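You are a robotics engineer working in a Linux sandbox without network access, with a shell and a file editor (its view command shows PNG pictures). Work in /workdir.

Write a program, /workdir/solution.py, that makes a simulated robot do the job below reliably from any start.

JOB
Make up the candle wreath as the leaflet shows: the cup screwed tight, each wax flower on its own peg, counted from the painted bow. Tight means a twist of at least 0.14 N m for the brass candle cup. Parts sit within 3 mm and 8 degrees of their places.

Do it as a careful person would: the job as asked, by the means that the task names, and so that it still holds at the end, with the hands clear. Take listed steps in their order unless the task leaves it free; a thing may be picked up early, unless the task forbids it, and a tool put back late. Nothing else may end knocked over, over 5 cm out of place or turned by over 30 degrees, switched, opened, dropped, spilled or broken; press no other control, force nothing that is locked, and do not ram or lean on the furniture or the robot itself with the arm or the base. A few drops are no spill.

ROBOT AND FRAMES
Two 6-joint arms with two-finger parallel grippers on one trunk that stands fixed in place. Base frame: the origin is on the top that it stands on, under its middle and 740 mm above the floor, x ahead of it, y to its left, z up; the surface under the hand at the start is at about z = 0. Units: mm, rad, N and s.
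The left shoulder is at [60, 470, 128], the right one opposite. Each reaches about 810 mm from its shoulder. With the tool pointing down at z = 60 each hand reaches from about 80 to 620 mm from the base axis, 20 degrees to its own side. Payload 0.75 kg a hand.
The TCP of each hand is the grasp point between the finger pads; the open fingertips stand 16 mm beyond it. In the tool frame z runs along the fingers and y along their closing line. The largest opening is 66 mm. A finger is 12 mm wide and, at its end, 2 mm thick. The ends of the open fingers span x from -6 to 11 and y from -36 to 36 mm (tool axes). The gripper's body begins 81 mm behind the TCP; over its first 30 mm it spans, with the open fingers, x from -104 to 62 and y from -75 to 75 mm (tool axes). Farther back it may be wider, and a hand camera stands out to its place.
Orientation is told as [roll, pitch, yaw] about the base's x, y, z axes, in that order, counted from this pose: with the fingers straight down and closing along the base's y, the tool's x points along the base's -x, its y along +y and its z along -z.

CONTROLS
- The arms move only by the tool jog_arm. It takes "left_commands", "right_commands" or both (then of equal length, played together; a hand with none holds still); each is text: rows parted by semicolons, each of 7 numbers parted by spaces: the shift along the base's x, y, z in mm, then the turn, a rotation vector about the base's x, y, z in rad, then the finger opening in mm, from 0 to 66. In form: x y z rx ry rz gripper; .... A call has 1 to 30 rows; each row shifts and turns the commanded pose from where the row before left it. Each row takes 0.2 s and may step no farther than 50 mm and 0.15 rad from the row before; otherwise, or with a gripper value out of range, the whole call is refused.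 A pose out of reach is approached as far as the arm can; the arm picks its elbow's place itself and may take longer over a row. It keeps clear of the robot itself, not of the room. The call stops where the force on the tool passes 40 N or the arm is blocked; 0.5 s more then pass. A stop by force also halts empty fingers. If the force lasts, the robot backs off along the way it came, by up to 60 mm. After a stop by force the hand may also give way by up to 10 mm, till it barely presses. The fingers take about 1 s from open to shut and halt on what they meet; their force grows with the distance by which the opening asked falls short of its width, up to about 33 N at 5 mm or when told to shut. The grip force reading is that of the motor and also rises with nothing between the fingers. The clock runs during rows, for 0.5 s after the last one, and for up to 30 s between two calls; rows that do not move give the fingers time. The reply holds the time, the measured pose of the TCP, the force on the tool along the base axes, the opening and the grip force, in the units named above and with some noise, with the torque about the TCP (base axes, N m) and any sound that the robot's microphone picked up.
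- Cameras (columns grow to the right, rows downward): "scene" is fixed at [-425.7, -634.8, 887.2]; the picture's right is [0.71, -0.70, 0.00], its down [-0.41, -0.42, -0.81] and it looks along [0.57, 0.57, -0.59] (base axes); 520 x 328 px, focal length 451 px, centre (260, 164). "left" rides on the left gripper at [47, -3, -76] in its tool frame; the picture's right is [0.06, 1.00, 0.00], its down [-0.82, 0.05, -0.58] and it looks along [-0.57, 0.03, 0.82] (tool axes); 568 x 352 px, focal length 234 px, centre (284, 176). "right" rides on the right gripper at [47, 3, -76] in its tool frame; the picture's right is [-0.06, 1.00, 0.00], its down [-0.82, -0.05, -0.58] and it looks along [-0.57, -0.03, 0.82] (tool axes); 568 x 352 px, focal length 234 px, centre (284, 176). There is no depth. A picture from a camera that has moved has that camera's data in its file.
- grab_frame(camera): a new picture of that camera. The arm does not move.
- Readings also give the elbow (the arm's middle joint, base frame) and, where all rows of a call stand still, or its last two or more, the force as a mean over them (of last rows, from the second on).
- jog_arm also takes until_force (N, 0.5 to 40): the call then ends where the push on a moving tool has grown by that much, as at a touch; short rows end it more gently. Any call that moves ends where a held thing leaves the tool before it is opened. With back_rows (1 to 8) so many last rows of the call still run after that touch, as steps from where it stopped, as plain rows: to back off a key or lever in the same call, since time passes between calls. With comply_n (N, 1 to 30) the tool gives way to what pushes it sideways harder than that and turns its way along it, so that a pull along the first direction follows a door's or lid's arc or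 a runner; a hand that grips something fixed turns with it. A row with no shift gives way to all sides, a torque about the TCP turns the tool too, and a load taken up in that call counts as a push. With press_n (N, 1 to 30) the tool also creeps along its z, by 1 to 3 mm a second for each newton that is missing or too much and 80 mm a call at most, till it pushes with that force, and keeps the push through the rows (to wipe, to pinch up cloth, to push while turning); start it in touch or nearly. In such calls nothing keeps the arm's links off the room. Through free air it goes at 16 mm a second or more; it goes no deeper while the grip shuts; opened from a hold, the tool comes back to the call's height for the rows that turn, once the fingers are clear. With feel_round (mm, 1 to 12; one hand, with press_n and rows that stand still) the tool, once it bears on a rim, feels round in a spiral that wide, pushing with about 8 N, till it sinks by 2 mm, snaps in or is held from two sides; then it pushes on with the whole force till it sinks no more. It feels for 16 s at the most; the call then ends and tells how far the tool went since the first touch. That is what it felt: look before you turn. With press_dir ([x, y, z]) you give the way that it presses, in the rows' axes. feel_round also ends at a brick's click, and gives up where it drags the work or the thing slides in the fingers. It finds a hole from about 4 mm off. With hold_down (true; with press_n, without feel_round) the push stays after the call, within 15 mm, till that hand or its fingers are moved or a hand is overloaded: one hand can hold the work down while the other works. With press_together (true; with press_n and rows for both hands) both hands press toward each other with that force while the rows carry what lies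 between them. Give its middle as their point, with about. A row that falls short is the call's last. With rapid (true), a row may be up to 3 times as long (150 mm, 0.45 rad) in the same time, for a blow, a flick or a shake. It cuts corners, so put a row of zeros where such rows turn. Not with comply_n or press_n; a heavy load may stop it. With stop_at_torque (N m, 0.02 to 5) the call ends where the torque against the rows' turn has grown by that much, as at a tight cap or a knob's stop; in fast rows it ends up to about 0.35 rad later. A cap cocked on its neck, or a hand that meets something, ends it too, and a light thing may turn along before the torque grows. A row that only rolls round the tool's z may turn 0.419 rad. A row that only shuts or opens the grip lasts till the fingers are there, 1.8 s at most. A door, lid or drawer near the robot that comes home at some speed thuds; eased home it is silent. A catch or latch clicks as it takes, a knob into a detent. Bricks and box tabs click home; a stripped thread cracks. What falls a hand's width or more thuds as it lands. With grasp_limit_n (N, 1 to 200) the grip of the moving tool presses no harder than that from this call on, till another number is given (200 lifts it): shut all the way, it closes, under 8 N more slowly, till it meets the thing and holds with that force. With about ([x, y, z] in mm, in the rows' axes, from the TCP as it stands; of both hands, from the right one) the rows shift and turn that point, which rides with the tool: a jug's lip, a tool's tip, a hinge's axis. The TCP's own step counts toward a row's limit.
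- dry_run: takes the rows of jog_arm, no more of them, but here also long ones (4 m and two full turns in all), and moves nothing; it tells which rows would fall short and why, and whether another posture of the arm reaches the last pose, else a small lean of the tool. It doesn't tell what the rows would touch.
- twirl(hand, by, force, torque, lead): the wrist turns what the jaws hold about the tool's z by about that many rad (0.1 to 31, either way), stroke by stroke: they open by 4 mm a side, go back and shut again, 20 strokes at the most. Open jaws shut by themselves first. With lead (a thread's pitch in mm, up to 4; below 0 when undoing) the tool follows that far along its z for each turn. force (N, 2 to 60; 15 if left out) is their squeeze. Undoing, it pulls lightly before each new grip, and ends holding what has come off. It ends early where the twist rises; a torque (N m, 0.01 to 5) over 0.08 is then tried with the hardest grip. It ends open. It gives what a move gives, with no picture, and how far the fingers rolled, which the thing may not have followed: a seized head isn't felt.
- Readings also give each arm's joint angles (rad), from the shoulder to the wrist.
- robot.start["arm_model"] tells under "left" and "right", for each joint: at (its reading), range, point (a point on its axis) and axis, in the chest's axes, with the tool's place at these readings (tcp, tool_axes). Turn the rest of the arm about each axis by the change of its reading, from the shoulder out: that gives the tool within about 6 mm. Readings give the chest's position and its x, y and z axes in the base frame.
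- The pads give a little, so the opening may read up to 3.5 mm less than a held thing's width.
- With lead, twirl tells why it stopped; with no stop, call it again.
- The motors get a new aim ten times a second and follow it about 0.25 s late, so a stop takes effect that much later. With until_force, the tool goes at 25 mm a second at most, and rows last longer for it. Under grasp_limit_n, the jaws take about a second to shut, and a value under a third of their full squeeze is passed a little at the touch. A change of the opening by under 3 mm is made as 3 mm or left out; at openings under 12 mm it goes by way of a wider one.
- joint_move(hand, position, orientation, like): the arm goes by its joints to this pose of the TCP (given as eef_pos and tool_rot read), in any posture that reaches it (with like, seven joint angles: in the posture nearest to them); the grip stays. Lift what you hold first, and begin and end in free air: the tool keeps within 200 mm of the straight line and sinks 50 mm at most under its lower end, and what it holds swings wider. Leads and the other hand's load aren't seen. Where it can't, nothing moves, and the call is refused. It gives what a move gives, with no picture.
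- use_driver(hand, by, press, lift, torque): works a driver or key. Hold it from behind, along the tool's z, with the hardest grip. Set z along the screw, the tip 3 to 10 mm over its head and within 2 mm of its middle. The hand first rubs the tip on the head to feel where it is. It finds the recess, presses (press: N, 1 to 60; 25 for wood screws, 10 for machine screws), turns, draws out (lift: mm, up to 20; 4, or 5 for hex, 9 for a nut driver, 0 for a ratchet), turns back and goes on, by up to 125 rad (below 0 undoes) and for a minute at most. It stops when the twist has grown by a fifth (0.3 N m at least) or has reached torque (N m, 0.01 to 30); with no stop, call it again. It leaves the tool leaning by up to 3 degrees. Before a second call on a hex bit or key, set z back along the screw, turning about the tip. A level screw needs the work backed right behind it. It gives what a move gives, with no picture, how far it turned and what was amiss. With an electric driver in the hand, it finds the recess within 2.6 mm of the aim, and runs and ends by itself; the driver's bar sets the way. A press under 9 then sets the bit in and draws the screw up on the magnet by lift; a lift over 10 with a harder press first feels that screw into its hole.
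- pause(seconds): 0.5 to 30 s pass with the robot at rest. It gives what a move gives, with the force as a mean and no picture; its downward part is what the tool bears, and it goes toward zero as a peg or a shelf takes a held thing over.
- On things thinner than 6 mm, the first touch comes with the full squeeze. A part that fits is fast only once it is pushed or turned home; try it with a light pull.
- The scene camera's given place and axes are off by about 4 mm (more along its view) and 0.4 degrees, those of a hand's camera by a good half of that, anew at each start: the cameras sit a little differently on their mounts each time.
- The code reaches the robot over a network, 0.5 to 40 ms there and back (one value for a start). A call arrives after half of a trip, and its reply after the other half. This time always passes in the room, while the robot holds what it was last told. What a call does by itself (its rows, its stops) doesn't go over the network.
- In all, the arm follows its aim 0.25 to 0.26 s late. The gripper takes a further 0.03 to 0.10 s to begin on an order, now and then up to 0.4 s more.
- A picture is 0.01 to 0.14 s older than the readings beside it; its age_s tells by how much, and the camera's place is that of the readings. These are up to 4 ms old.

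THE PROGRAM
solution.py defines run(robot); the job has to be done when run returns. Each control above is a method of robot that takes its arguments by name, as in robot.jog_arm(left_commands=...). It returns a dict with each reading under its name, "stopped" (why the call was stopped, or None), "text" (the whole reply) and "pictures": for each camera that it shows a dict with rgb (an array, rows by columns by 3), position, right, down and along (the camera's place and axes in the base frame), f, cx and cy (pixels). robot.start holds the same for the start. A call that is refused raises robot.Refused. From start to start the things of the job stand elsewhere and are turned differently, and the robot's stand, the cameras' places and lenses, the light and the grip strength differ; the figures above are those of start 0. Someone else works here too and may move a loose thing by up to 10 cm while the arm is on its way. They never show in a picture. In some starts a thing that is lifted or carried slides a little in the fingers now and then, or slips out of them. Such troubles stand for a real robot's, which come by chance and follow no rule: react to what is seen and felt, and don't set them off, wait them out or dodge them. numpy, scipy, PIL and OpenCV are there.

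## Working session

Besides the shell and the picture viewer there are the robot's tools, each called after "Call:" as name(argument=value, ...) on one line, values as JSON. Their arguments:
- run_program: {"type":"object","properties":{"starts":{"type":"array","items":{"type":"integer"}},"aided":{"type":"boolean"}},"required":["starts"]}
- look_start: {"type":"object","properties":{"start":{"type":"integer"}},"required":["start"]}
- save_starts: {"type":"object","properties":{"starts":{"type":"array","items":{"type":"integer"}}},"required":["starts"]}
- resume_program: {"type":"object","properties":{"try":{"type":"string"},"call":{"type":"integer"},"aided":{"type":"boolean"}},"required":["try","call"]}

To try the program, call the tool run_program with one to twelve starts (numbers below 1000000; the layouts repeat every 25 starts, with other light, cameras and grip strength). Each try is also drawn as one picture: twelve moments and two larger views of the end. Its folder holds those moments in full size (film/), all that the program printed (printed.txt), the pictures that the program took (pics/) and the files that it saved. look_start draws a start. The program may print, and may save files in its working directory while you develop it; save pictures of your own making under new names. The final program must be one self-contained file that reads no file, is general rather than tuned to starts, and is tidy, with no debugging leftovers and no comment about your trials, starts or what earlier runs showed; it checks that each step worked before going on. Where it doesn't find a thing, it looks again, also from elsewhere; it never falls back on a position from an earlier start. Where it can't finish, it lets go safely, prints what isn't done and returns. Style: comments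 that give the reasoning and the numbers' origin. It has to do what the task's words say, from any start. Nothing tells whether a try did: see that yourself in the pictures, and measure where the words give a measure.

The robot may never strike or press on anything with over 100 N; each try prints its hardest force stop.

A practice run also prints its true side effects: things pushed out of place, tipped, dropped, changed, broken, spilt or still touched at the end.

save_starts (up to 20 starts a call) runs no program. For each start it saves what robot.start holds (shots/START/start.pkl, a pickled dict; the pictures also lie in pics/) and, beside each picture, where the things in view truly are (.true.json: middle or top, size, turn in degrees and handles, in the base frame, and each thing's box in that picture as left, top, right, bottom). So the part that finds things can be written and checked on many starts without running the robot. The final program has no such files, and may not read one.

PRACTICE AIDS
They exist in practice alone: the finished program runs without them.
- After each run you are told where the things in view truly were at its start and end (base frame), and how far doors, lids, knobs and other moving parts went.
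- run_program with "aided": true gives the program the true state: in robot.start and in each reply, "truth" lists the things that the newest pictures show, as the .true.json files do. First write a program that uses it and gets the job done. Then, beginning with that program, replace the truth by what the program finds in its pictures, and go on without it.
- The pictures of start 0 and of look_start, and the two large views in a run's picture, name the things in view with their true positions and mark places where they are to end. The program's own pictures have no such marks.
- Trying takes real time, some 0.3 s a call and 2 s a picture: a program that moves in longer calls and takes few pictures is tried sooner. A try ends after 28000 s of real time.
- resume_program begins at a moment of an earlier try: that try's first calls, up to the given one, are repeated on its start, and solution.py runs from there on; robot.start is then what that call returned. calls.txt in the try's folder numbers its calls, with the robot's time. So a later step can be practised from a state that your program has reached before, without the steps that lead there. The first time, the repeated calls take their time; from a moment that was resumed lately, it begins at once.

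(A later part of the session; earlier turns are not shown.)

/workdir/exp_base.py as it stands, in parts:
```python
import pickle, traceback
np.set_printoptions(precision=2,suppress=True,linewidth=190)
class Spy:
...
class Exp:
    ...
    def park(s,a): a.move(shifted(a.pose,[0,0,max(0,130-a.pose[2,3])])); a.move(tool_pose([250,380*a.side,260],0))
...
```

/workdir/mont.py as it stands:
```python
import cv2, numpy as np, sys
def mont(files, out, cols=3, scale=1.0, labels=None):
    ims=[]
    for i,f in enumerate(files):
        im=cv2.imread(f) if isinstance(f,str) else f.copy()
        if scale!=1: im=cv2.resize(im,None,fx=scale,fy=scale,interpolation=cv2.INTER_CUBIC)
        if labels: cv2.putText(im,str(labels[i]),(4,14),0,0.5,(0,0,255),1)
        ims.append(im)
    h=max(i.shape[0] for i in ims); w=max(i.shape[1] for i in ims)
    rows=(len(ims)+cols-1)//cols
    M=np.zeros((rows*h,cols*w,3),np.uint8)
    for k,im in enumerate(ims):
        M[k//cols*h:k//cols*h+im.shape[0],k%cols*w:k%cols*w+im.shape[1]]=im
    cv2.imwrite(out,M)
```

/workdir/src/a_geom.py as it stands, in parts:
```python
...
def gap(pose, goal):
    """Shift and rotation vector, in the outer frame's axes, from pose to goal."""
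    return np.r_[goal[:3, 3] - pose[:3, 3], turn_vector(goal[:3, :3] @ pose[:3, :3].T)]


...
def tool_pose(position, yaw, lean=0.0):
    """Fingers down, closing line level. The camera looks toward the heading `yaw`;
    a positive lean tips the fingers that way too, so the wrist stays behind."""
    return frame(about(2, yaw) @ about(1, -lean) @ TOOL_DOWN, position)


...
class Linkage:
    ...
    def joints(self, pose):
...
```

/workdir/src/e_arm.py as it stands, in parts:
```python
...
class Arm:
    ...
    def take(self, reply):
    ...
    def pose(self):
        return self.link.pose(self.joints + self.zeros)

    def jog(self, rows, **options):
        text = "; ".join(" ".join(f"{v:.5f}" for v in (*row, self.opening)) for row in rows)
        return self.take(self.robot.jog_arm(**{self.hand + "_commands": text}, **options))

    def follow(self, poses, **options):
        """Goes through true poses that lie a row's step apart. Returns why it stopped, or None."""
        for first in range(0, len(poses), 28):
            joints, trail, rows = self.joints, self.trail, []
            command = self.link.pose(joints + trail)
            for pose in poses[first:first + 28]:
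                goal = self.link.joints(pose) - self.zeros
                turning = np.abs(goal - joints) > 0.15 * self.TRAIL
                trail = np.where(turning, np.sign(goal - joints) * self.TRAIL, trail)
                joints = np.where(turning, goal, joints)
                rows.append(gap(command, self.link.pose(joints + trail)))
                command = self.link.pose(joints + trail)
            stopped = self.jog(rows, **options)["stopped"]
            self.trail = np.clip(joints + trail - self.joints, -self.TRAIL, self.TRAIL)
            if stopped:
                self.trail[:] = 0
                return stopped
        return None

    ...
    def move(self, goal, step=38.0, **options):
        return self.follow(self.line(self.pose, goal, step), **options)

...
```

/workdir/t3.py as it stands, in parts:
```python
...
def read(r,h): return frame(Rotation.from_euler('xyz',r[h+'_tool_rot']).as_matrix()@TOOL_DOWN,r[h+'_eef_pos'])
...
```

Call:
run_program(starts=[7], aided=true)

```text
start 7: the program ran to its end; ended at 86 s after 72 calls; force stops 0; side effects: wreath cup is still touched; picture: runs/007_start7/film.png
truly, at the start (base frame, mm): wreath board middle [308.0, 8.0, 15.0], turned -88.0 degrees; wreath rose middle [147.0, 35.0, 20.0], turned -126.0 degrees; wreath succulent middle [348.0, -237.0, 15.0], turned 86.0 degrees; wreath peony middle [247.0, -161.0, 16.0], turned 34.0 degrees; wreath daisy middle [235.0, 215.0, 10.0], turned -41.0 degrees; wreath succulent middle [352.0, 160.0, 15.0], turned 49.0 degrees; wreath rose middle [77.0, -158.0, 20.0], turned 20.0 degrees; wreath blossom middle [107.0, 115.0, 12.0], turned -2.0 degrees; wreath succulent middle [208.0, -268.0, 15.0], turned 149.0 degrees;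 wreath peony middle [127.0, 310.0, 16.0], turned -68.0 degrees; pillar candle middle [464.0, 51.0, 39.0], turned -28.0 degrees; china drip ring middle [510.0, 382.0, 6.0], turned 122.0 degrees; brass candle cup middle [464.0, -291.0, 13.0], turned -164.0 degrees; candle wreath leaflet middle [607.0, -40.0, 133.0], turned -89.0 degrees; tall upright middle [415.0, -587.0, 107.0], turned -90.0 degrees; short upright middle [365.0, -587.0, 65.0], turned -90.0 degrees
truly, at the end (base frame, mm): wreath board middle [308.0, 8.0, 15.0], turned -88.0 degrees; wreath rose middle [147.0, 35.0, 20.0], turned -126.0 degrees; wreath succulent middle [348.0, -237.0, 15.0], turned 86.0 degrees; wreath peony middle [247.0, -161.0, 16.0], turned 34.0 degrees; wreath daisy middle [235.0, 215.0, 10.0], turned -41.0 degrees; wreath succulent middle [352.0, 160.0, 15.0], turned 49.0 degrees; wreath rose middle [77.0, -158.0, 20.0], turned 20.0 degrees; wreath blossom middle [107.0, 115.0, 12.0], turned -2.0 degrees; wreath peony middle [127.0, 310.0, 16.0], turned -68.0 degrees; pillar candle middle [464.0, 51.0, 39.0], turned -28.0 degrees; china drip ring middle [510.0, 382.0, 6.0], turned 122.0 degrees; brass candle cup middle [343.0, 12.0, 33.0], turned -92.0 degrees; candle wreath leaflet middle [607.0, -40.0, 133.0], turned -89.0 degrees
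  1.08 -0.34  0.28] F [4.5 8.  7.5] M [-0.26, 0.06, 0.0] w 45.1 21.9
    truth cup ([314.0, 14.0, 41.0], 29.0, 7, [25.0, 57.0])
    truth board ([308.0, 8.0, 15.0], -88.0, 0, [0.0, 29.0])
   rolled 1.756 of 1.75 q6 -0.9301466741045422
stroke 0 0 t 77.5 p [310.79   6.95  52.96] [  3.17  -0.89   6.65   0.21  -1.09 -99.45] F [ -4.3 -10.1   2.2] M [0.3, -0.04, 0.0] w 44.8 21.7
    truth cup ([314.0, 2.0, 41.0], -71.0, 8, [25.0, 58.0])
    truth board ([308.0, 8.0, 15.0], -88.0, 0, [0.0, 29.0])
   rolled 1.767 of 1.75 q6 0.8365839343854198
stroke 0 1 t 79.3 p [307.77   7.15  53.39] [  0.15  -0.69   7.08  -2.47   3.71 158.96] F [ -4.6 -13.9   4. ] M [0.14, 0.08, 0.0] w 44.8 21.5
    truth cup ([303.0, 5.0, 42.0], -171.0, 10, [24.0, 60.0])
    truth board ([308.0, 8.0, 15.0], -88.0, 0, [0.0, 29.0])
   rolled 1.762 of 1.75 q6 2.599050170198319
stroke 0 2 t 81.1 p [304.22  11.19  52.87] [-3.4   3.35  6.56 -5.44  0.22 59.84] F [-4.  -8.7  1.6] M [0.27, -0.06, 0.03] w 44.8 21.4
    truth cup ([304.0, 16.0, 41.0], 88.0, 14, [22.0, 60.0])
    truth board ([308.0, 8.0, 15.0], -88.0, 0, [0.0, 29.0])
   rolled -5.209 of -5.25 q6 -2.6111056762681772
Traceback (most recent call last):
  File "solution.py", line 538, in run
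    try: experiment(x)
         ~~~~~~~~~~^^^
  File "solution.py", line 565, in experiment
    a.grip(58); roll(-5.25,.4); G=shifted(goal(B,[0,0,0],0),[0,0,0]); G[2,3]=48; print('settle',a.settle(G)); a.grip(0); x.show(a,'regrip',G)
                                                                                                ~~~~~~~~^^^
  File "solution.py", line 447, in settle
    self.move(goal)
    ~~~~~~~~~^^^^^^
  File "solution.py", line 438, in move
    return self.follow(self.line(self.pose, goal, step), **options)
           ~~~~~~~~~~~^^^^^^^^^^^^^^^^^^^^^^^^^^^^^^^^^^^^^^^^^^^^^
  File "solution.py", line 415, in follow
    stopped = self.jog(rows, **options)["stopped"]
              ~~~~~~~~^^^^^^^^^^^^^^^^^
  File "solution.py", line 401, in jog
    return self.take(self.robot.jog_arm(**{self.hand + "_commands": text}, **options))
                     ~~~~~~~~~~~~~~~~~~^^^^^^^^^^^^^^^^^^^^^^^^^^^^^^^^^^^^^^^^^^^^^^
  File "solution.py", line 464, in call
    r=getattr(s.r,name)(**kw); s.n+=1
Refused: row 1 steps farther than a row can; nothing moved
```

```bash
cd /workdir; head -32 runs/007_start7/printed.txt | cut -c1-220;  python3 -c "
import pickle,cv2
from mont import mont
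L=pickle.load(open('runs/007_start7/log.pkl','rb'))
I=list(range(10,len(L)))
mont([L[i]['pic']['rgb'][...,::-1] for i in I],'v/m.png',3,1.0,[str(i)+L[i]['tag'] for i in I])
"
```

```text
first 8 0.5033817291259766 [-6.43  7.99  2.51 -0.86  2.82  0.79]
  board 8 [-0.22 -0.26  0.48 -0.04  0.25 -0.04] sd [0.15 0.12 0.42 0.25 0.33 0.09]
  board 7 [-0.92  1.77  0.57 -0.01 -0.11  0.08] sd [0.18 0.11 0.29 0.21 0.19 0.09]
  board 7 [-0.27  0.22  0.27  0.   -0.09  0.02] sd [0.11 0.12 0.3  0.21 0.26 0.08]
  board 7 [-0.19 -0.42  0.26  0.06  0.37 -0.16] sd [0.14 0.21 0.24 0.12 0.15 0.08]
left zeros [-1.42  0.93 -0.56  2.89 -1.25 -0.07] [-0.7  -2.12 -0.32]
first 8 0.5345590710639954 [ 5.95  6.62  3.68  0.25 -2.8   0.22]
  board 8 [ 0.12  0.39 -0.28  0.38 -0.29  0.01] sd [0.14 0.17 0.41 0.27 0.27 0.09]
  board 8 [-3.77  1.32 -0.78  0.25 -0.1   0.08] sd [0.18 0.11 0.28 0.2  0.17 0.09]
  board 7 [-0.08 -0.95 -0.11 -0.23  0.09 -0.08] sd [0.11 0.12 0.3  0.2  0.23 0.08]
  board 7 [-0.5  -1.18  0.22  0.11 -0.18 -0.01] sd [0.14 0.2  0.24 0.12 0.15 0.07]
right zeros [-1.58 -0.07  0.03  2.49  2.21 -1.28] [-3.9   0.91  1.17]
down t 46.8 p [ 462.11 -293.06   26.62] [-1.89 -2.06  0.62 -0.11  0.    0.09] F [1.7 0.5 2.4] M [-0.12, 0.2, 0.0] w 65.9 0.1
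settle 0.930466920047057
settled t 51.4 p [ 464.66 -291.66   26.15] [ 0.66 -0.66  0.15  0.16  0.11 -0.12] F [4.2 3.6 0.1] M [-0.05, 0.13, -0.06] w 65.9 0.0
shut t 53.0 p [ 464.64 -291.98   26.04] [ 0.64 -0.98  0.04  0.05  0.07 -0.12] F [3.3 1.1 1.1] M [-0.03, 0.12, -0.01] w 45.1 21.8
    truth cup ([464.0, -291.0, 13.0], -164.0, 0, [0.0, 26.0])
up t 54.2 p [ 464.16 -290.77   98.63]  F [ 0.9  0.7 -5.7] M [0.17, -0.15, -0.04] w 45.1 22.6
    truth cup ([463.0, -290.0, 86.0], -165.0, 1, [72.0, 99.0])
  board 0.99 [-0.67 -0.04  0.73  0.24 -0.26 -0.02] sd [0.1  0.1  0.1  0.13 0.13 0.07]
settle 2.7867313921771313
hover t 69.3 p [306.04   6.96  54.74] [-1.52 -0.85 -5.57 -0.26  0.1  -0.03] F [ 8.2 15.5 -0.8] M [-0.17, 0.2, -0.02] w 45.1 21.5
  board 0.99 [-0.11  0.01  0.42  0.02 -0.03 -0.03] sd [0.1  0.1  0.09 0.11 0.11 0.07]
settle 0.9581371963125278
hover t 74.0 p [308.48   7.59  62.23] [ 0.86 -0.25  1.92  0.27 -0.22 -0.07] F [-4.7 -7.7 -3.3] M [0.21, -0.16, 0.07] w 45.1 21.7
    truth cup ([313.0, 12.0, 50.0], 30.0, 0, [37.0, 64.0])
    truth board ([308.0, 8.0, 15.0], -88.0, 0, [0.0, 29.0])
down t 75.7 p [309.22  10.25  53.05] [ 1.6   2.41  6.74  1.08 -0.34  0.28] F [4.5 8.  7.5] M [-0.26, 0.06, 0.0] w 45.1 21.9
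    truth cup ([314.0, 14.0, 41.0], 29.0, 7, [25.0, 57.0])
    truth board ([308.0, 8.0, 15.0], -88.0, 0, [0.0, 29.0])
   rolled 1.756 of 1.75 q6 -0.9301466741045422
stroke 0 0 t 77.5 p [310.79   6.95  52.96] [  3.17  -0.89   6.65   0.21  -1.09 -99.45] F [ -4.3 -10.1   2.2] M [0.3, -0.04, 0.0] w 44.8 21.7
```

View /workdir/v/m.png

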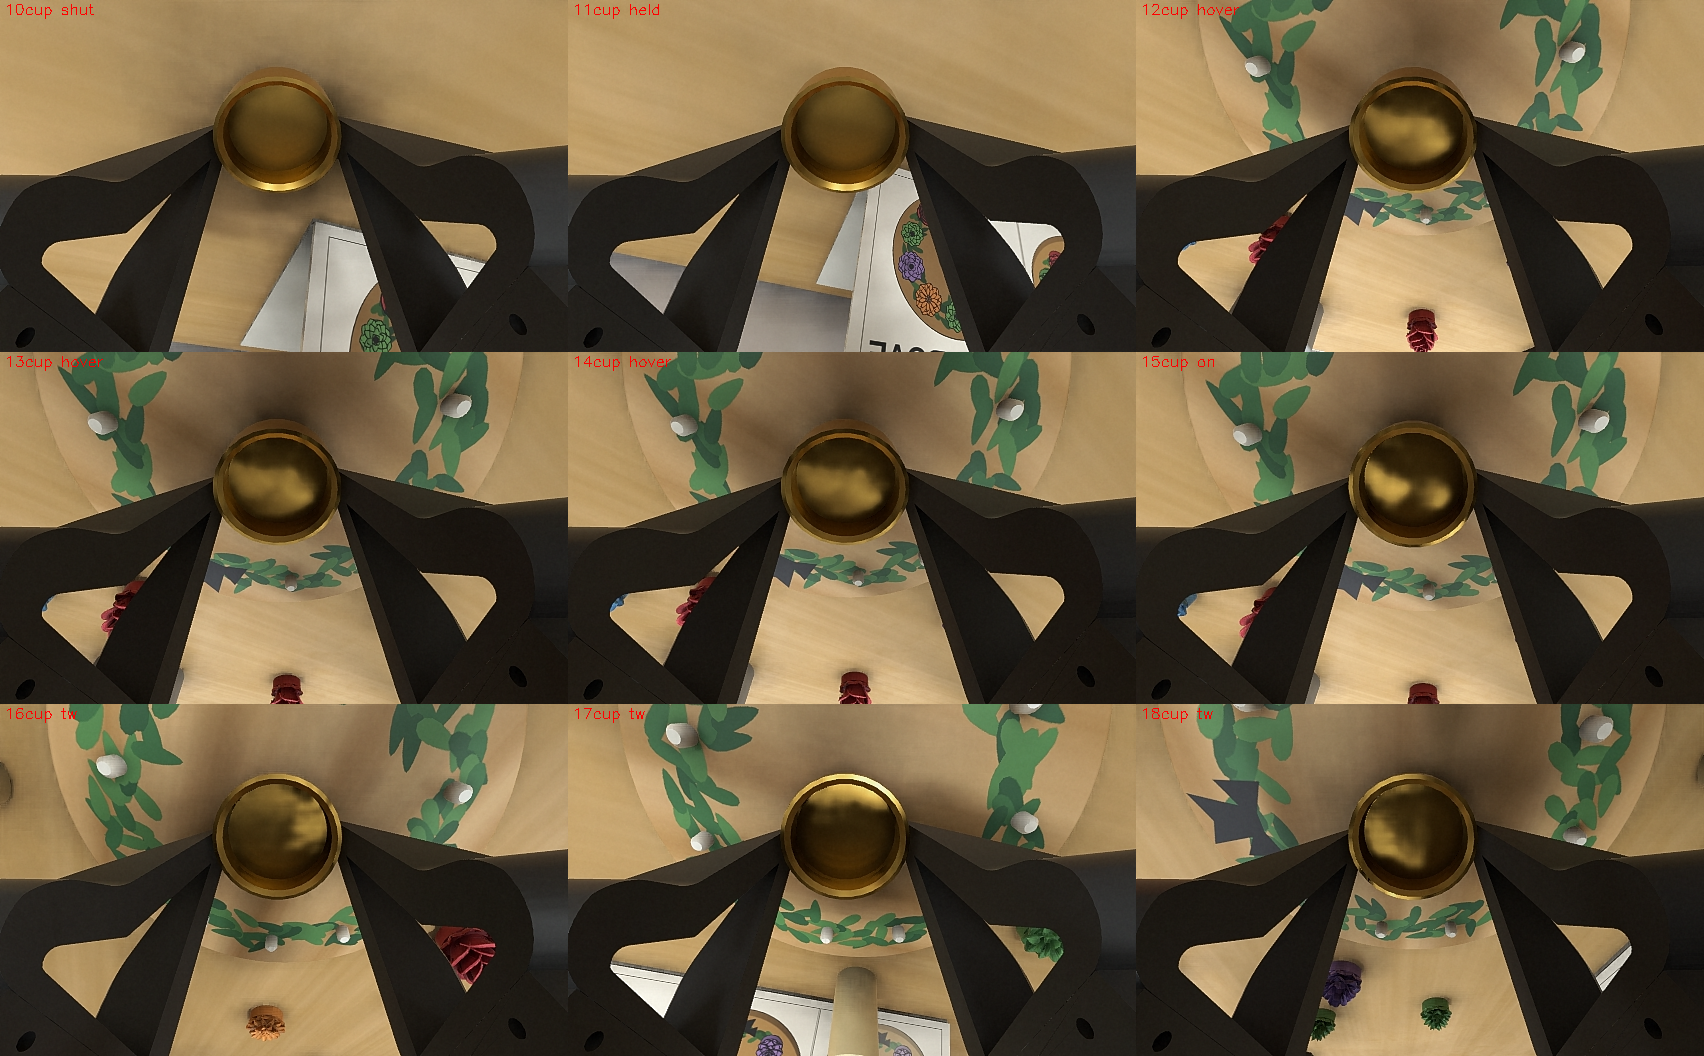

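```bash
cd /workdir; cat > exp.py <<'E'
def experiment(x):
    for a in x.arms.values(): x.park(a)
    for h,p,yaw in (('right',[307,8,110],1.1),('left',[350,300,110],-.2)):
        a=x.arms[h]; a.move(tool_pose(p,yaw)); a.take(x.robot.pause(seconds=2))
        q0=a.joints.copy(); cmd=q0.copy(); rec=[]
        def step(d):
            nonlocal cmd
            a.jog([gap(a.link.pose(cmd),a.link.pose(cmd+d))]); cmd=cmd+d; rec.append(np.r_[a.reply['t'],(cmd-q0)*1e3,(a.joints-q0)*1e3,a.force,a.reply[h+'_wrist_torque']])
        def wait(t):
            a.take(x.robot.pause(seconds=t)); rec.append(np.r_[a.reply['t'],(cmd-q0)*1e3,(a.joints-q0)*1e3,a.force,a.reply[h+'_wrist_torque']])
        d=np.array([1,1,1,1,1,1])*.003
        for k in range(8): step(d)
        wait(.5);wait(1);wait(3)
        for k in range(14): step(-d)
        wait(.5);wait(1);wait(3)
        for k in range(10): step(d)
        step(-d*7); wait(.5); wait(2); step(d*7); step(d*0); step(d*0); step(-d*14); step(d*0); step(d*0)
        print(h); print(np.array(rec).round(1))
        x.park(a)
E
sed -i 's/linewidth=190)/linewidth=190,threshold=100000)/' exp_base.py
cat src/a_geom.py src/b_view.py src/c_board.py src/e_arm.py exp_base.py exp.py > solution.py
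```

```text
(no output)
```

Call:
run_program(starts=[7,3])

```text
start 7: the program ran to its end; ended at 54 s after 51 calls; force stops 0; side effects: none; picture: runs/008_start7/film.png
truly, at the start (base frame, mm): wreath board middle [308.0, 8.0, 15.0], turned -88.0 degrees; wreath rose middle [147.0, 35.0, 20.0], turned -126.0 degrees; wreath succulent middle [348.0, -237.0, 15.0], turned 86.0 degrees; wreath peony middle [247.0, -161.0, 16.0], turned 34.0 degrees; wreath daisy middle [235.0, 215.0, 10.0], turned -41.0 degrees; wreath succulent middle [352.0, 160.0, 15.0], turned 49.0 degrees; wreath rose middle [77.0, -158.0, 20.0], turned 20.0 degrees; wreath blossom middle [107.0, 115.0, 12.0], turned -2.0 degrees; wreath succulent middle [208.0, -268.0, 15.0], turned 149.0 degrees; wreath peony middle [127.0, 310.0, 16.0], turned -68.0 degrees; pillar candle middle [464.0, 51.0, 39.0], turned -28.0 degrees; china drip ring middle [510.0, 382.0, 6.0], turned 122.0 degrees; brass candle cup middle [464.0, -291.0, 13.0], turned -164.0 degrees; candle wreath leaflet middle [607.0, -40.0, 133.0], turned -89.0 degrees; tall upright middle [415.0, -587.0, 107.0], turned -90.0 degrees; short upright middle [365.0, -587.0, 65.0], turned -90.0 degrees
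truly, at the end (base frame, mm): wreath board middle [308.0, 8.0, 15.0], turned -88.0 degrees; wreath rose middle [147.0, 35.0, 20.0], turned -126.0 degrees; wreath succulent middle [348.0, -237.0, 15.0], turned 86.0 degrees; wreath peony middle [247.0, -161.0, 16.0], turned 34.0 degrees; wreath daisy middle [235.0, 215.0, 10.0], turned -41.0 degrees; wreath succulent middle [352.0, 160.0, 15.0], turned 49.0 degrees; wreath rose middle [77.0, -158.0, 20.0], turned 20.0 degrees; wreath blossom middle [107.0, 115.0, 12.0], turned -2.0 degrees; wreath succulent middle [208.0, -268.0, 15.0], turned 149.0 degrees; wreath peony middle [127.0, 310.0, 16.0], turned -68.0 degrees; pillar candle middle [464.0, 51.0, 39.0], turned -28.0 degrees; china drip ring middle [510.0, 382.0, 6.0], turned 122.0 degrees; brass candle cup middle [464.0, -291.0, 13.0], turned -164.0 degrees; candle wreath leaflet middle [607.0, -40.0, 133.0], turned -89.0 degrees
Traceback (most recent call last):
  File "solution.py", line 538, in run
    try: experiment(x)
         ~~~~~~~~~~^^^
  File "solution.py", line 557, in experiment
    step(-d*7); wait(.5); wait(2); step(d*7); step(d*0); step(d*0); step(-d*14); step(d*0); step(d*0)
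                                                                    ~~~~^^^^^^^
  File "solution.py", line 548, in step
    a.jog([gap(a.link.pose(cmd),a.link.pose(cmd+d))]); cmd=cmd+d; rec.append(np.r_[a.reply['t'],(cmd-q0)*1e3,(a.joints-q0)*1e3,a.force,a.reply[h+'_wrist_torque']])
    ~~~~~^^^^^^^^^^^^^^^^^^^^^^^^^^^^^^^^^^^^^^^^^^^^
  File "solution.py", line 401, in jog
    return self.take(self.robot.jog_arm(**{self.hand + "_commands": text}, **options))
                     ~~~~~~~~~~~~~~~~~~^^^^^^^^^^^^^^^^^^^^^^^^^^^^^^^^^^^^^^^^^^^^^^
  File "solution.py", line 464, in call
    r=getattr(s.r,name)(**kw); s.n+=1
Refused: row 1 steps farther than a row can; nothing moved

start 3: the program ran to its end; ended at 6 s after 5 calls; force stops 0; side effects: none; picture: runs/008_start3/film.png
truly, at the start (base frame, mm): wreath board middle [406.0, 179.0, 15.0], turned -82.0 degrees; wreath rose middle [463.0, 348.0, 20.0], turned 32.0 degrees; wreath succulent middle [365.0, -196.0, 15.0], turned 57.0 degrees; wreath peony middle [251.0, -120.0, 16.0], turned 38.0 degrees; wreath daisy middle [221.0, 383.0, 10.0], turned -179.0 degrees; wreath succulent middle [362.0, 355.0, 15.0], turned -26.0 degrees; wreath rose middle [414.0, -18.0, 20.0], turned -142.0 degrees; wreath blossom middle [361.0, 516.0, 12.0], turned -54.0 degrees; wreath succulent middle [259.0, -27.0, 15.0], turned -24.0 degrees; wreath peony middle [205.0, 183.0, 16.0], turned 153.0 degrees; pillar candle middle [243.0, -234.0, 39.0], turned 179.0 degrees; china drip ring middle [566.0, 411.0, 6.0], turned -155.0 degrees; brass candle cup middle [124.0, 70.0, 13.0], turned 24.0 degrees; candle wreath leaflet middle [661.0, 103.0, 133.0], turned -92.0 degrees; tall upright middle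 [465.0, -437.0, 107.0], turned -90.0 degrees; short upright middle [415.0, -437.0, 65.0], turned -90.0 degrees
truly, at the end (base frame, mm): wreath board middle [406.0, 179.0, 15.0], turned -82.0 degrees; wreath rose middle [463.0, 348.0, 20.0], turned 32.0 degrees; wreath succulent middle [365.0, -196.0, 15.0], turned 57.0 degrees; wreath peony middle [251.0, -120.0, 16.0], turned 38.0 degrees; wreath daisy middle [221.0, 383.0, 10.0], turned -179.0 degrees; wreath succulent middle [362.0, 355.0, 15.0], turned -26.0 degrees; wreath rose middle [414.0, -18.0, 20.0], turned -142.0 degrees; wreath blossom middle [361.0, 516.0, 12.0], turned -54.0 degrees; wreath succulent middle [259.0, -27.0, 15.0], turned -24.0 degrees; wreath peony middle [205.0, 183.0, 16.0], turned 153.0 degrees; pillar candle middle [243.0, -234.0, 39.0], turned 179.0 degrees; china drip ring middle [566.0, 411.0, 6.0], turned -155.0 degrees; brass candle cup middle [124.0, 70.0, 13.0], turned 24.0 degrees; header sign middle [290.0, -450.0, 31.0], turned -90.0 degrees; short upright middle [415.0, -437.0, 65.0], turned -90.0 degrees; sign rest middle [290.0, -450.0, 8.0], turned -90.0 degrees
Traceback (most recent call last):
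  File "solution.py", line 538, in run
    try: experiment(x)
         ~~~~~~~~~~^^^
  File "solution.py", line 544, in experiment
    a=x.arms[h]; a.move(tool_pose(p,yaw)); a.take(x.robot.pause(seconds=2))
                 ~~~~~~^^^^^^^^^^^^^^^^^^
  File "solution.py", line 438, in move
    return self.follow(self.line(self.pose, goal, step), **options)
           ~~~~~~~~~~~^^^^^^^^^^^^^^^^^^^^^^^^^^^^^^^^^^^^^^^^^^^^^
  File "solution.py", line 415, in follow
    stopped = self.jog(rows, **options)["stopped"]
              ~~~~~~~~^^^^^^^^^^^^^^^^^
  File "solution.py", line 401, in jog
    return self.take(self.robot.jog_arm(**{self.hand + "_commands": text}, **options))
                     ~~~~~~~~~~~~~~~~~~^^^^^^^^^^^^^^^^^^^^^^^^^^^^^^^^^^^^^^^^^^^^^^
  File "solution.py", line 464, in call
    r=getattr(s.r,name)(**kw); s.n+=1
Refused: row 1 steps farther than a row can; nothing moved
```

```bash
cd /workdir; python3 - <<'E'
import re
s=open('src/e_arm.py').read()
s=s.replace('''    def jog(self, rows, **options):
''','''    def jog(self, rows, **options):
        if not options.pop("roll", False):
            counts = [int(max(np.linalg.norm(r[:3]) / 49.5, np.linalg.norm(r[3:]) / 0.148)) + 1 for r in rows]
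            rows = [r / n for r, n in zip(rows, counts) for _ in range(n)]
''').replace('range(0, len(poses), 28)','range(0, len(poses), 24)').replace('first + 28','first + 24')
open('src/e_arm.py','w').write(s)
E
cat src/a_geom.py src/b_view.py src/c_board.py src/e_arm.py exp_base.py exp.py > solution.py
```

```text
(no output)
```

Call:
run_program(starts=[7], aided=true)

```text
start 7: the program ran to its end; ended at 112 s after 106 calls; force stops 0; side effects: none; picture: runs/009_start7/film.png
truly, at the start (base frame, mm): wreath board middle [308.0, 8.0, 15.0], turned -88.0 degrees; wreath rose middle [147.0, 35.0, 20.0], turned -126.0 degrees; wreath succulent middle [348.0, -237.0, 15.0], turned 86.0 degrees; wreath peony middle [247.0, -161.0, 16.0], turned 34.0 degrees; wreath daisy middle [235.0, 215.0, 10.0], turned -41.0 degrees; wreath succulent middle [352.0, 160.0, 15.0], turned 49.0 degrees; wreath rose middle [77.0, -158.0, 20.0], turned 20.0 degrees; wreath blossom middle [107.0, 115.0, 12.0], turned -2.0 degrees; wreath succulent middle [208.0, -268.0, 15.0], turned 149.0 degrees; wreath peony middle [127.0, 310.0, 16.0], turned -68.0 degrees; pillar candle middle [464.0, 51.0, 39.0], turned -28.0 degrees; china drip ring middle [510.0, 382.0, 6.0], turned 122.0 degrees; brass candle cup middle [464.0, -291.0, 13.0], turned -164.0 degrees; candle wreath leaflet middle [607.0, -40.0, 133.0], turned -89.0 degrees; tall upright middle [415.0, -587.0, 107.0], turned -90.0 degrees; short upright middle [365.0, -587.0, 65.0], turned -90.0 degrees
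truly, at the end (base frame, mm): wreath board middle [308.0, 8.0, 15.0], turned -88.0 degrees; wreath rose middle [147.0, 35.0, 20.0], turned -126.0 degrees; wreath succulent middle [348.0, -237.0, 15.0], turned 86.0 degrees; wreath peony middle [247.0, -161.0, 16.0], turned 34.0 degrees; wreath daisy middle [235.0, 215.0, 10.0], turned -41.0 degrees; wreath succulent middle [352.0, 160.0, 15.0], turned 49.0 degrees; wreath rose middle [77.0, -158.0, 20.0], turned 20.0 degrees; wreath blossom middle [107.0, 115.0, 12.0], turned -2.0 degrees; wreath succulent middle [208.0, -268.0, 15.0], turned 149.0 degrees; wreath peony middle [127.0, 310.0, 16.0], turned -68.0 degrees; pillar candle middle [464.0, 51.0, 39.0], turned -28.0 degrees; china drip ring middle [510.0, 382.0, 6.0], turned 122.0 degrees; brass candle cup middle [464.0, -291.0, 13.0], turned -164.0 degrees; tall upright middle [415.0, -587.0, 107.0], turned -90.0 degrees; header sign middle [240.0, -600.0, 31.0], turned -90.0 degrees; sign rest middle [240.0, -600.0, 8.0], turned -90.0 degrees
13.    2.3   0.1  -2.8   0.1   0.2  -0. ]
 [ 89.9 -18.  -18.  -18.  -18.  -18.  -18.  -17.3  -4.3 -14.4 -17.2 -20.8 -14.1   1.7  -0.5  -1.2   0.1   0.2   0. ]
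 [ 93.5 -18.  -18.  -18.  -18.  -18.  -18.  -17.9  -5.  -16.5 -16.4 -20.  -14.9   2.   -1.1  -2.5   0.1   0.2   0. ]
 [ 94.2 -15.  -15.  -15.  -15.  -15.  -15.  -18.3  -5.5 -16.2 -13.9 -20.  -16.3  -0.7   0.1  -2.9  -0.1  -0.2   0. ]
 [ 94.9 -12.  -12.  -12.  -12.  -12.  -12.  -17.   -4.8 -17.5  -9.9 -18.1 -14.7  -0.2  -0.3  -0.7  -0.2  -0.1   0. ]
 [ 95.7  -9.   -9.   -9.   -9.   -9.   -9.  -15.7  -4.7 -17.7  -7.6 -15.  -13.4   1.    0.1   0.3  -0.2  -0.1   0. ]
 [ 96.4  -6.   -6.   -6.   -6.   -6.   -6.  -11.9  -5.  -15.2  -7.2 -15.9  -7.8   1.7  -1.2   2.3  -0.1  -0.2  -0. ]
 [ 97.2  -3.   -3.   -3.   -3.   -3.   -3.  -10.   -5.8 -11.5  -2.9 -12.1  -5.7   1.   -1.8   1.5  -0.1  -0.2  -0. ]
 [ 98.    0.    0.    0.   -0.    0.    0.   -6.9  -1.9  -7.4  -1.3  -2.7  -1.4  -1.4   0.8   0.9  -0.2  -0.2   0.1]
 [ 98.7   3.    3.    3.    3.    3.    3.   -1.5  -1.5  -2.9  -2.1  -2.6   2.3   1.8  -1.2   2.8   0.    0.2   0. ]
 [ 99.4   6.    6.    6.    6.    6.    6.    1.7   1.   -2.    5.5  -1.6   2.5  -0.2  -0.8   2.1  -0.1  -0.1   0. ]
 [100.2   9.    9.    9.    9.    9.    9.    5.5   8.1  -0.7   6.    4.9   6.2   0.    0.2   1.   -0.2  -0.2   0.1]
 [100.9  12.   12.   12.   12.   12.   12.    8.3   9.6   1.9  11.7   4.5  13.7   1.9  -0.4   2.   -0.2  -0.2   0.1]
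 [101.6  -9.   -9.   -9.   -9.   -9.   -9.   -7.8   9.5  -6.5  -5.2  -4.6  -2.7  -0.1   0.5  -3.2   0.2   0.2  -0. ]
 [102.7  -9.   -9.   -9.   -9.   -9.   -9.   -7.4   9.7  -8.2  -7.2  -3.7  -0.5   0.4   0.2  -2.7   0.2   0.1  -0.1]
 [105.2  -9.   -9.   -9.   -9.   -9.   -9.   -8.8   8.9 -10.1  -5.8  -4.8  -3.4   0.5   0.8  -2.1   0.1   0.1  -0. ]
 [105.9  12.   12.   12.   12.   12.   12.    5.1   8.5   4.   11.2   1.4   8.6   0.8  -1.2   1.4  -0.2  -0.2   0. ]
 [106.7  12.   12.   12.   12.   12.   12.    5.3   9.    4.2  12.    5.1   9.6  -0.2  -0.1   0.9  -0.1  -0.2   0. ]
 [107.4  12.   12.   12.   12.   12.   12.    5.4   8.7   4.9  12.    4.6   9.7  -0.7  -0.7   0.9  -0.1  -0.2  -0. ]
 [108.1 -30.  -30.  -30.  -30.  -30.  -30.  -36.4  -8.5 -32.6 -24.1 -19.5 -30.1   0.9  -0.3  -4.3   0.2   0.1  -0. ]
 [108.9 -30.  -30.  -30.  -30.  -30.  -30.  -36.7  -9.6 -33.  -23.3 -19.9 -30.7   1.   -0.3  -3.2   0.1   0.1  -0. ]
 [109.6 -30.  -30.  -30.  -30.  -30.  -30.  -36.6  -9.8 -33.7 -24.  -20.2 -30.3   1.3   0.1  -3.7   0.1   0.1  -0.1]]
```

```bash
cd /workdir; cat runs/009_start7/printed.txt
```

```text
right
[[ 12.8   3.    3.    3.    3.    3.    3.    0.2   4.   -1.3  -0.    6.4   1.3  -5.4 -10.2  -2.7   0.2  -0.2  -0. ]
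 [ 13.5   6.    6.    6.    6.    6.    6.    4.8   6.9  -0.7  -0.    9.8   3.9  -2.1  -5.3  -0.9   0.1  -0.1   0. ]
 [ 14.2   9.    9.    9.    9.    9.    9.    7.2   6.6   0.5   2.1   9.9   6.2  -1.1  -3.4   1.1   0.2  -0.2  -0. ]
 [ 14.9  12.   12.   12.   12.   12.   12.   10.2  12.4   2.1   5.1  15.5   7.1  -2.4  -4.2  -0.3   0.1  -0.2   0. ]
 [ 15.7  15.   15.   15.   15.   15.   15.   12.7  17.4   6.   10.3  23.5   9.6  -4.7  -9.5  -1.2   0.2  -0.2   0. ]
 [ 16.4  18.   18.   18.   18.   18.   18.   16.5  19.6   4.1  10.5  25.1  13.4   2.    2.9   2.3  -0.2   0.    0. ]
 [ 17.4  21.   21.   21.   21.   21.   21.   17.8  24.2   5.1  18.8  28.4  16.6  -2.7  -6.4  -1.3   0.2  -0.1   0.1]
 [ 18.1  24.   24.   24.   24.   24.   24.   21.8  26.4   6.4  19.   29.9  18.6  -0.9  -1.    1.8   0.1  -0.2   0. ]
 [ 19.1  24.   24.   24.   24.   24.   24.   22.1  28.    4.3  18.   32.4  18.9  -0.4  -3.1   1.1   0.   -0.1   0. ]
 [ 20.6  24.   24.   24.   24.   24.   24.   22.3  27.3   6.6  18.   30.8  19.1  -0.6  -2.6   1.2   0.1  -0.1   0. ]
 [ 24.2  24.   24.   24.   24.   24.   24.   22.3  27.4   8.3  18.1  29.9  19.1  -0.7  -2.4   0.4   0.   -0.1   0.1]
 [ 24.9  21.   21.   21.   21.   21.   21.   22.   28.7   6.4  19.1  32.5  18.9   0.2  -0.3   1.3  -0.1   0.1  -0. ]
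 [ 25.6  18.   18.   18.   18.   18.   18.   19.3  28.8   6.2  18.9  32.6  17.2  -3.2  -6.2  -0.9  -0.2   0.    0. ]
 [ 26.4  15.   15.   15.   15.   15.   15.   16.2  28.6   6.6  14.8  24.6  16.   -0.9  -0.8   0.2  -0.2   0.2  -0. ]
 [ 27.1  12.   12.   12.   12.   12.   12.   12.8  26.3   8.1  14.6  19.4  14.4  -3.   -5.5  -1.5   0.    0.1  -0. ]
 [ 27.8   9.    9.    9.    9.    9.    9.   10.6  28.9  -5.   12.4  22.   11.4  -0.7  -0.7  -0.6  -0.1   0.1  -0. ]
 [ 28.6   6.    6.    6.    6.    6.    6.   10.3  26.2  -7.3   3.   16.1   5.3   1.4   3.6   0.5  -0.2   0.2  -0. ]
 [ 29.3   3.    3.    3.    3.    3.    3.    4.2  27.   -9.1   2.7  17.1  -0.7  -0.7   0.3  -1.6   0.    0.1  -0. ]
 [ 30.    0.    0.    0.    0.    0.    0.    3.8  26.9  -9.7  -0.3  12.8  -1.1   0.9   2.5  -2.4  -0.1   0.2  -0. ]
 [ 30.8  -3.   -3.   -3.   -3.   -3.   -3.    1.3  26.7 -16.3  -3.3  12.6  -3.5  -0.6  -1.9  -3.    0.    0.   -0. ]
 [ 31.5  -6.   -6.   -6.   -6.   -6.   -6.   -4.   22.4 -13.3  -5.3  -0.   -8.8   6.5  14.4   0.5  -0.2   0.2  -0. ]
 [ 32.2  -9.   -9.   -9.   -9.   -9.   -9.   -6.6  19.7 -12.3  -9.2  -2.5 -10.2   4.    7.   -2.   -0.    0.1  -0. ]
 [ 33.  -12.  -12.  -12.  -12.  -12.  -12.   -9.8  14.9 -13.1 -11.1  -6.9 -10.2   4.7   9.4  -1.1  -0.2   0.1  -0. ]
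 [ 33.7 -15.  -15.  -15.  -15.  -15.  -15.  -12.2  15.6 -29.4 -15.9  -1.5 -12.4   2.9   6.7  -1.2  -0.    0.1   0. ]
 [ 34.4 -18.  -18.  -18.  -18.  -18.  -18.  -15.3  15.4 -30.9 -18.9  -0.8 -14.4   0.3  -0.4  -3.8   0.    0.1   0. ]
 [ 35.5 -18.  -18.  -18.  -18.  -18.  -18.  -14.8  15.1 -32.1 -20.8  -0.4 -13.8   0.    0.4  -3.4  -0.    0.1  -0. ]
 [ 37.  -18.  -18.  -18.  -18.  -18.  -18.  -14.5  13.7 -31.2 -20.8  -1.8 -12.4   0.1   0.9  -2.3  -0.    0.1  -0. ]
 [ 40.5 -18.  -18.  -18.  -18.  -18.  -18.  -14.7  11.9 -32.3 -20.7  -3.  -13.6   1.3   2.8  -2.1  -0.    0.1  -0. ]
 [ 41.2 -15.  -15.  -15.  -15.  -15.  -15.  -15.8  12.5 -25.3 -18.7 -10.5 -16.8   3.7   7.9  -1.9   0.   -0.1   0. ]
 [ 42.  -12.  -12.  -12.  -12.  -12.  -12.  -15.3  12.6 -25.  -13.7  -6.8 -19.5   6.8  12.5   1.3  -0.2  -0.   -0. ]
 [ 42.7  -9.   -9.   -9.   -9.   -9.   -9.  -11.9  11.5 -21.7 -13.8  -6.  -16.1   6.3  10.    0.4   0.   -0.1   0. ]
 [ 43.5  -6.   -6.   -6.   -6.   -6.   -6.   -9.8  10.9 -13.6 -10.1  -2.4 -14.3   0.6   0.5  -1.2   0.2  -0.2   0. ]
 [ 44.2  -3.   -3.   -3.   -3.   -3.   -3.   -5.6  11.8  -8.9  -9.1  -3.  -10.1   6.1  10.5   1.7  -0.2   0.    0. ]
 [ 44.9   0.    0.    0.   -0.    0.    0.   -2.1  11.9  -7.3  -5.2   4.3  -6.8  -1.1  -0.1  -1.    0.2  -0.2   0. ]
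 [ 45.6   3.    3.    3.    3.    3.    3.    1.9  11.9  -3.5  -1.2   3.6  -5.    1.9   3.6   0.8   0.1  -0.2   0. ]
 [ 46.4   6.    6.    6.    6.    6.    6.    3.9  11.3  -2.2  -0.    8.    4.   -0.4   0.    1.    0.2  -0.2   0. ]
 [ 47.1   9.    9.    9.    9.    9.    9.    9.2  13.1  -5.8   0.1  13.7   8.3  -0.4  -0.2   1.7   0.   -0.1  -0. ]
 [ 47.9  12.   12.   12.   12.   12.   12.    9.3  12.4   0.3   9.1  13.2   7.    0.3   2.5   1.7   0.   -0.1   0. ]
 [ 48.6  -9.   -9.   -9.   -9.   -9.   -9.   -6.9  11.6 -11.5  -7.1   1.8  -4.6  -1.2  -2.8  -2.7  -0.1   0.2   0. ]
 [ 49.6  -9.   -9.   -9.   -9.   -9.   -9.   -6.6  11.6 -13.8  -9.1   2.1  -4.2  -1.1  -2.9  -2.6  -0.    0.1  -0. ]
 [ 52.1  -9.   -9.   -9.   -9.   -9.   -9.   -7.3  10.5 -14.5  -9.    0.9  -4.8  -1.2  -2.3  -1.9  -0.    0.   -0. ]
 [ 53.1  12.   12.   12.   12.   12.   12.   15.8  13.3  -1.1   5.4  19.7  14.8   1.3   1.5   2.1   0.   -0.1  -0. ]
 [ 53.8  12.   12.   12.   12.   12.   12.   16.   13.2   5.2   5.5  18.4  14.9   2.8   4.8   2.8  -0.2   0.    0. ]
 [ 54.5  12.   12.   12.   12.   12.   12.   16.1  13.    6.1   5.5  17.7  15.1   1.9   4.2   2.7  -0.2   0.    0. ]
 [ 55.5 -30.  -30.  -30.  -30.  -30.  -30.  -30.1   0.8 -29.4 -28.6 -17.4 -31.3   1.2   2.7  -3.4  -0.2   0.2   0. ]
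 [ 56.2 -30.  -30.  -30.  -30.  -30.  -30.  -30.1  -0.1 -29.3 -28.6 -18.5 -31.3   1.3   2.   -3.3  -0.2   0.2   0. ]
 [ 56.9 -30.  -30.  -30.  -30.  -30.  -30.  -30.1  -0.2 -30.5 -28.6 -17.2 -31.3   1.    2.4  -3.4  -0.2   0.2  -0. ]]
left
[[ 65.8   3.    3.    3.    3.    3.    3.   -0.1   5.6  -1.    1.4   1.1   3.3  -4.9   2.9  -2.4  -0.2  -0.2   0.1]
 [ 66.5   6.    6.    6.    6.    6.    6.   -0.2   5.5  -0.5   3.5   1.3   3.4  -1.7   1.    1.3  -0.2  -0.1   0. ]
 [ 67.3   9.    9.    9.    9.    9.    9.    8.2   8.3  -0.9   3.6   5.3  11.8  -1.6   0.6   0.7  -0.1  -0.2   0. ]
 [ 68.   12.   12.   12.   12.   12.   12.    7.9   9.3   0.4   9.9   7.8  11.1   0.8  -0.9   1.7  -0.1  -0.1   0.1]
 [ 68.8  15.   15.   15.   15.   15.   15.   11.5  14.3   5.5  10.6  12.6  14.5  -1.7   0.9   0.9  -0.2  -0.2   0. ]
 [ 69.6  18.   18.   18.   18.   18.   18.   14.6  14.7  12.7  12.6  12.9  17.    2.1  -1.3   2.3  -0.    0.2   0. ]
 [ 70.3  21.   21.   21.   21.   21.   21.   14.7  16.7  14.4  19.3  13.9  23.4  -0.2   0.1   1.7  -0.2  -0.2   0. ]
 [ 71.   24.   24.   24.   24.   24.   24.   17.9  21.3  14.2  23.5  14.8  26.1  -0.4   0.1   0.8  -0.2  -0.2  -0. ]
 [ 72.1  24.   24.   24.   24.   24.   24.   18.5  22.   14.2  22.9  16.1  27.   -1.2  -0.1   0.6  -0.2  -0.1   0. ]
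 [ 73.6  24.   24.   24.   24.   24.   24.   17.7  21.2  15.9  24.2  14.5  25.6  -0.9  -0.7   1.4  -0.2  -0.2   0. ]
 [ 77.1  24.   24.   24.   24.   24.   24.   17.9  21.3  16.9  24.6  15.5  25.7  -0.4  -0.4   1.6  -0.1  -0.1   0. ]
 [ 77.8  21.   21.   21.   21.   21.   21.   18.   21.7  16.8  22.   16.6  26.9  -2.1   0.6  -0.1   0.   -0.1  -0. ]
 [ 78.6  18.   18.   18.   18.   18.   18.   17.6  21.7  16.5  21.4  17.1  18.8  -2.3   1.1  -1.4  -0.   -0.1  -0. ]
 [ 79.3  15.   15.   15.   15.   15.   15.   14.9  23.   14.7  18.8  14.8  17.    0.7  -0.1  -0.5   0.2   0.2  -0.1]
 [ 80.   12.   12.   12.   12.   12.   12.   11.7  23.   10.5  16.5  15.3  15.6  -3.9   1.8  -3.    0.   -0.   -0. ]
 [ 80.8   9.    9.    9.    9.    9.    9.    9.1  21.5  11.9  11.1   4.4  14.9   1.6  -0.4  -0.3   0.2   0.2  -0. ]
 [ 81.5   6.    6.    6.    6.    6.    6.    2.2  21.1   7.   10.3   4.3   6.3  -0.6   0.3  -3.7   0.    0.1  -0. ]
 [ 82.2   3.    3.    3.    3.    3.    3.    3.8  20.7   6.    3.8   1.7   9.5   1.6  -1.2  -2.1   0.2   0.2   0. ]
 [ 83.    0.    0.    0.   -0.    0.    0.   -1.2  13.8   5.5   4.6  -3.2   5.    2.   -0.7  -2.2   0.2   0.2  -0.1]
 [ 83.7  -3.   -3.   -3.   -3.   -3.   -3.   -2.7  14.3   1.6  -2.1  -3.8  -0.9   0.3   0.3  -3.7   0.2   0.1  -0. ]
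 [ 84.5  -6.   -6.   -6.   -6.   -6.   -6.   -5.8  11.6  -0.7  -2.8  -9.6  -1.7   1.1  -0.4  -4.1   0.2   0.2  -0.1]
 [ 85.2  -9.   -9.   -9.   -9.   -9.   -9.   -7.9  11.3  -5.7  -8.6 -10.3  -1.4   0.3   0.4  -3.1   0.1  -0.   -0. ]
 [ 85.9 -12.  -12.  -12.  -12.  -12.  -12.   -9.8   4.   -8.   -9.6 -13.7  -0.9   0.6  -0.9  -2.7   0.2   0.1  -0.1]
 [ 86.7 -15.  -15.  -15.  -15.  -15.  -15.  -13.4   2.1 -11.  -12.7 -15.3 -12.1   0.    0.3  -3.6   0.1   0.   -0.1]
 [ 87.4 -18.  -18.  -18.  -18.  -18.  -18.  -17.1  -3.3 -14.4 -16.6 -17.4 -13.2   1.7  -0.7  -3.    0.1   0.2   0. ]
 [ 88.4 -18.  -18.  -18.  -18.  -18.  -18.  -16.5  -4.1 -14.4 -17.9 -19.1 -13.    2.3   0.1  -2.8   0.1   0.2  -0. ]
 [ 89.9 -18.  -18.  -18.  -18.  -18.  -18.  -17.3  -4.3 -14.4 -17.2 -20.8 -14.1   1.7  -0.5  -1.2   0.1   0.2   0. ]
 [ 93.5 -18.  -18.  -18.  -18.  -18.  -18.  -17.9  -5.  -16.5 -16.4 -20.  -14.9   2.   -1.1  -2.5   0.1   0.2   0. ]
 [ 94.2 -15.  -15.  -15.  -15.  -15.  -15.  -18.3  -5.5 -16.2 -13.9 -20.  -16.3  -0.7   0.1  -2.9  -0.1  -0.2   0. ]
 [ 94.9 -12.  -12.  -12.  -12.  -12.  -12.  -17.   -4.8 -17.5  -9.9 -18.1 -14.7  -0.2  -0.3  -0.7  -0.2  -0.1   0. ]
 [ 95.7  -9.   -9.   -9.   -9.   -9.   -9.  -15.7  -4.7 -17.7  -7.6 -15.  -13.4   1.    0.1   0.3  -0.2  -0.1   0. ]
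 [ 96.4  -6.   -6.   -6.   -6.   -6.   -6.  -11.9  -5.  -15.2  -7.2 -15.9  -7.8   1.7  -1.2   2.3  -0.1  -0.2  -0. ]
 [ 97.2  -3.   -3.   -3.   -3.   -3.   -3.  -10.   -5.8 -11.5  -2.9 -12.1  -5.7   1.   -1.8   1.5  -0.1  -0.2  -0. ]
 [ 98.    0.    0.    0.   -0.    0.    0.   -6.9  -1.9  -7.4  -1.3  -2.7  -1.4  -1.4   0.8   0.9  -0.2  -0.2   0.1]
 [ 98.7   3.    3.    3.    3.    3.    3.   -1.5  -1.5  -2.9  -2.1  -2.6   2.3   1.8  -1.2   2.8   0.    0.2   0. ]
 [ 99.4   6.    6.    6.    6.    6.    6.    1.7   1.   -2.    5.5  -1.6   2.5  -0.2  -0.8   2.1  -0.1  -0.1   0. ]
 [100.2   9.    9.    9.    9.    9.    9.    5.5   8.1  -0.7   6.    4.9   6.2   0.    0.2   1.   -0.2  -0.2   0.1]
 [100.9  12.   12.   12.   12.   12.   12.    8.3   9.6   1.9  11.7   4.5  13.7   1.9  -0.4   2.   -0.2  -0.2   0.1]
 [101.6  -9.   -9.   -9.   -9.   -9.   -9.   -7.8   9.5  -6.5  -5.2  -4.6  -2.7  -0.1   0.5  -3.2   0.2   0.2  -0. ]
 [102.7  -9.   -9.   -9.   -9.   -9.   -9.   -7.4   9.7  -8.2  -7.2  -3.7  -0.5   0.4   0.2  -2.7   0.2   0.1  -0.1]
 [105.2  -9.   -9.   -9.   -9.   -9.   -9.   -8.8   8.9 -10.1  -5.8  -4.8  -3.4   0.5   0.8  -2.1   0.1   0.1  -0. ]
 [105.9  12.   12.   12.   12.   12.   12.    5.1   8.5   4.   11.2   1.4   8.6   0.8  -1.2   1.4  -0.2  -0.2   0. ]
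 [106.7  12.   12.   12.   12.   12.   12.    5.3   9.    4.2  12.    5.1   9.6  -0.2  -0.1   0.9  -0.1  -0.2   0. ]
 [107.4  12.   12.   12.   12.   12.   12.    5.4   8.7   4.9  12.    4.6   9.7  -0.7  -0.7   0.9  -0.1  -0.2  -0. ]
 [108.1 -30.  -30.  -30.  -30.  -30.  -30.  -36.4  -8.5 -32.6 -24.1 -19.5 -30.1   0.9  -0.3  -4.3   0.2   0.1  -0. ]
 [108.9 -30.  -30.  -30.  -30.  -30.  -30.  -36.7  -9.6 -33.  -23.3 -19.9 -30.7   1.   -0.3  -3.2   0.1   0.1  -0. ]
 [109.6 -30.  -30.  -30.  -30.  -30.  -30.  -36.6  -9.8 -33.7 -24.  -20.2 -30.3   1.3   0.1  -3.7   0.1   0.1  -0.1]]
```

```bash
cd /workdir; python3 -c "
import pickle,cv2
from mont import mont
L=pickle.load(open('runs/006_start7/log.pkl','rb'))
I=[18,19,20,21,28,29,30,31]
mont([L[i]['pic']['rgb'][20:220,180:380,::-1] for i in I],'v/m.png',4,2.2,[str(i)+L[i]['tag'] for i in I])
L=pickle.load(open('runs/004_start0/log.pkl','rb'))
print(type(L),len(L)); print([(i,l.get('tag')) for i,l in enumerate(L)])
"
```

```text
<class 'list'> 33
[(0, 'blossom side'), (1, 'peony side'), (2, 'peony top'), (3, 'blossom top'), (4, 'succ top'), (5, 'ring'), (6, 'ring'), (7, 'cup'), (8, 'cup'), (9, 'board'), (10, 'board'), (11, 'board'), (12, 'board'), (13, 'board'), (14, 'board'), (15, 'board'), (16, 'board'), (17, 'board'), (18, 'board'), (19, 'board'), (20, 'board'), (21, 'board'), (22, 'board'), (23, 'board'), (24, 'board'), (25, 'board'), (26, 'board'), (27, 'rose'), (28, 'rose'), (29, 'candle'), (30, 'candle'), (31, 'fingers'), (32, 'fingers')]
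```

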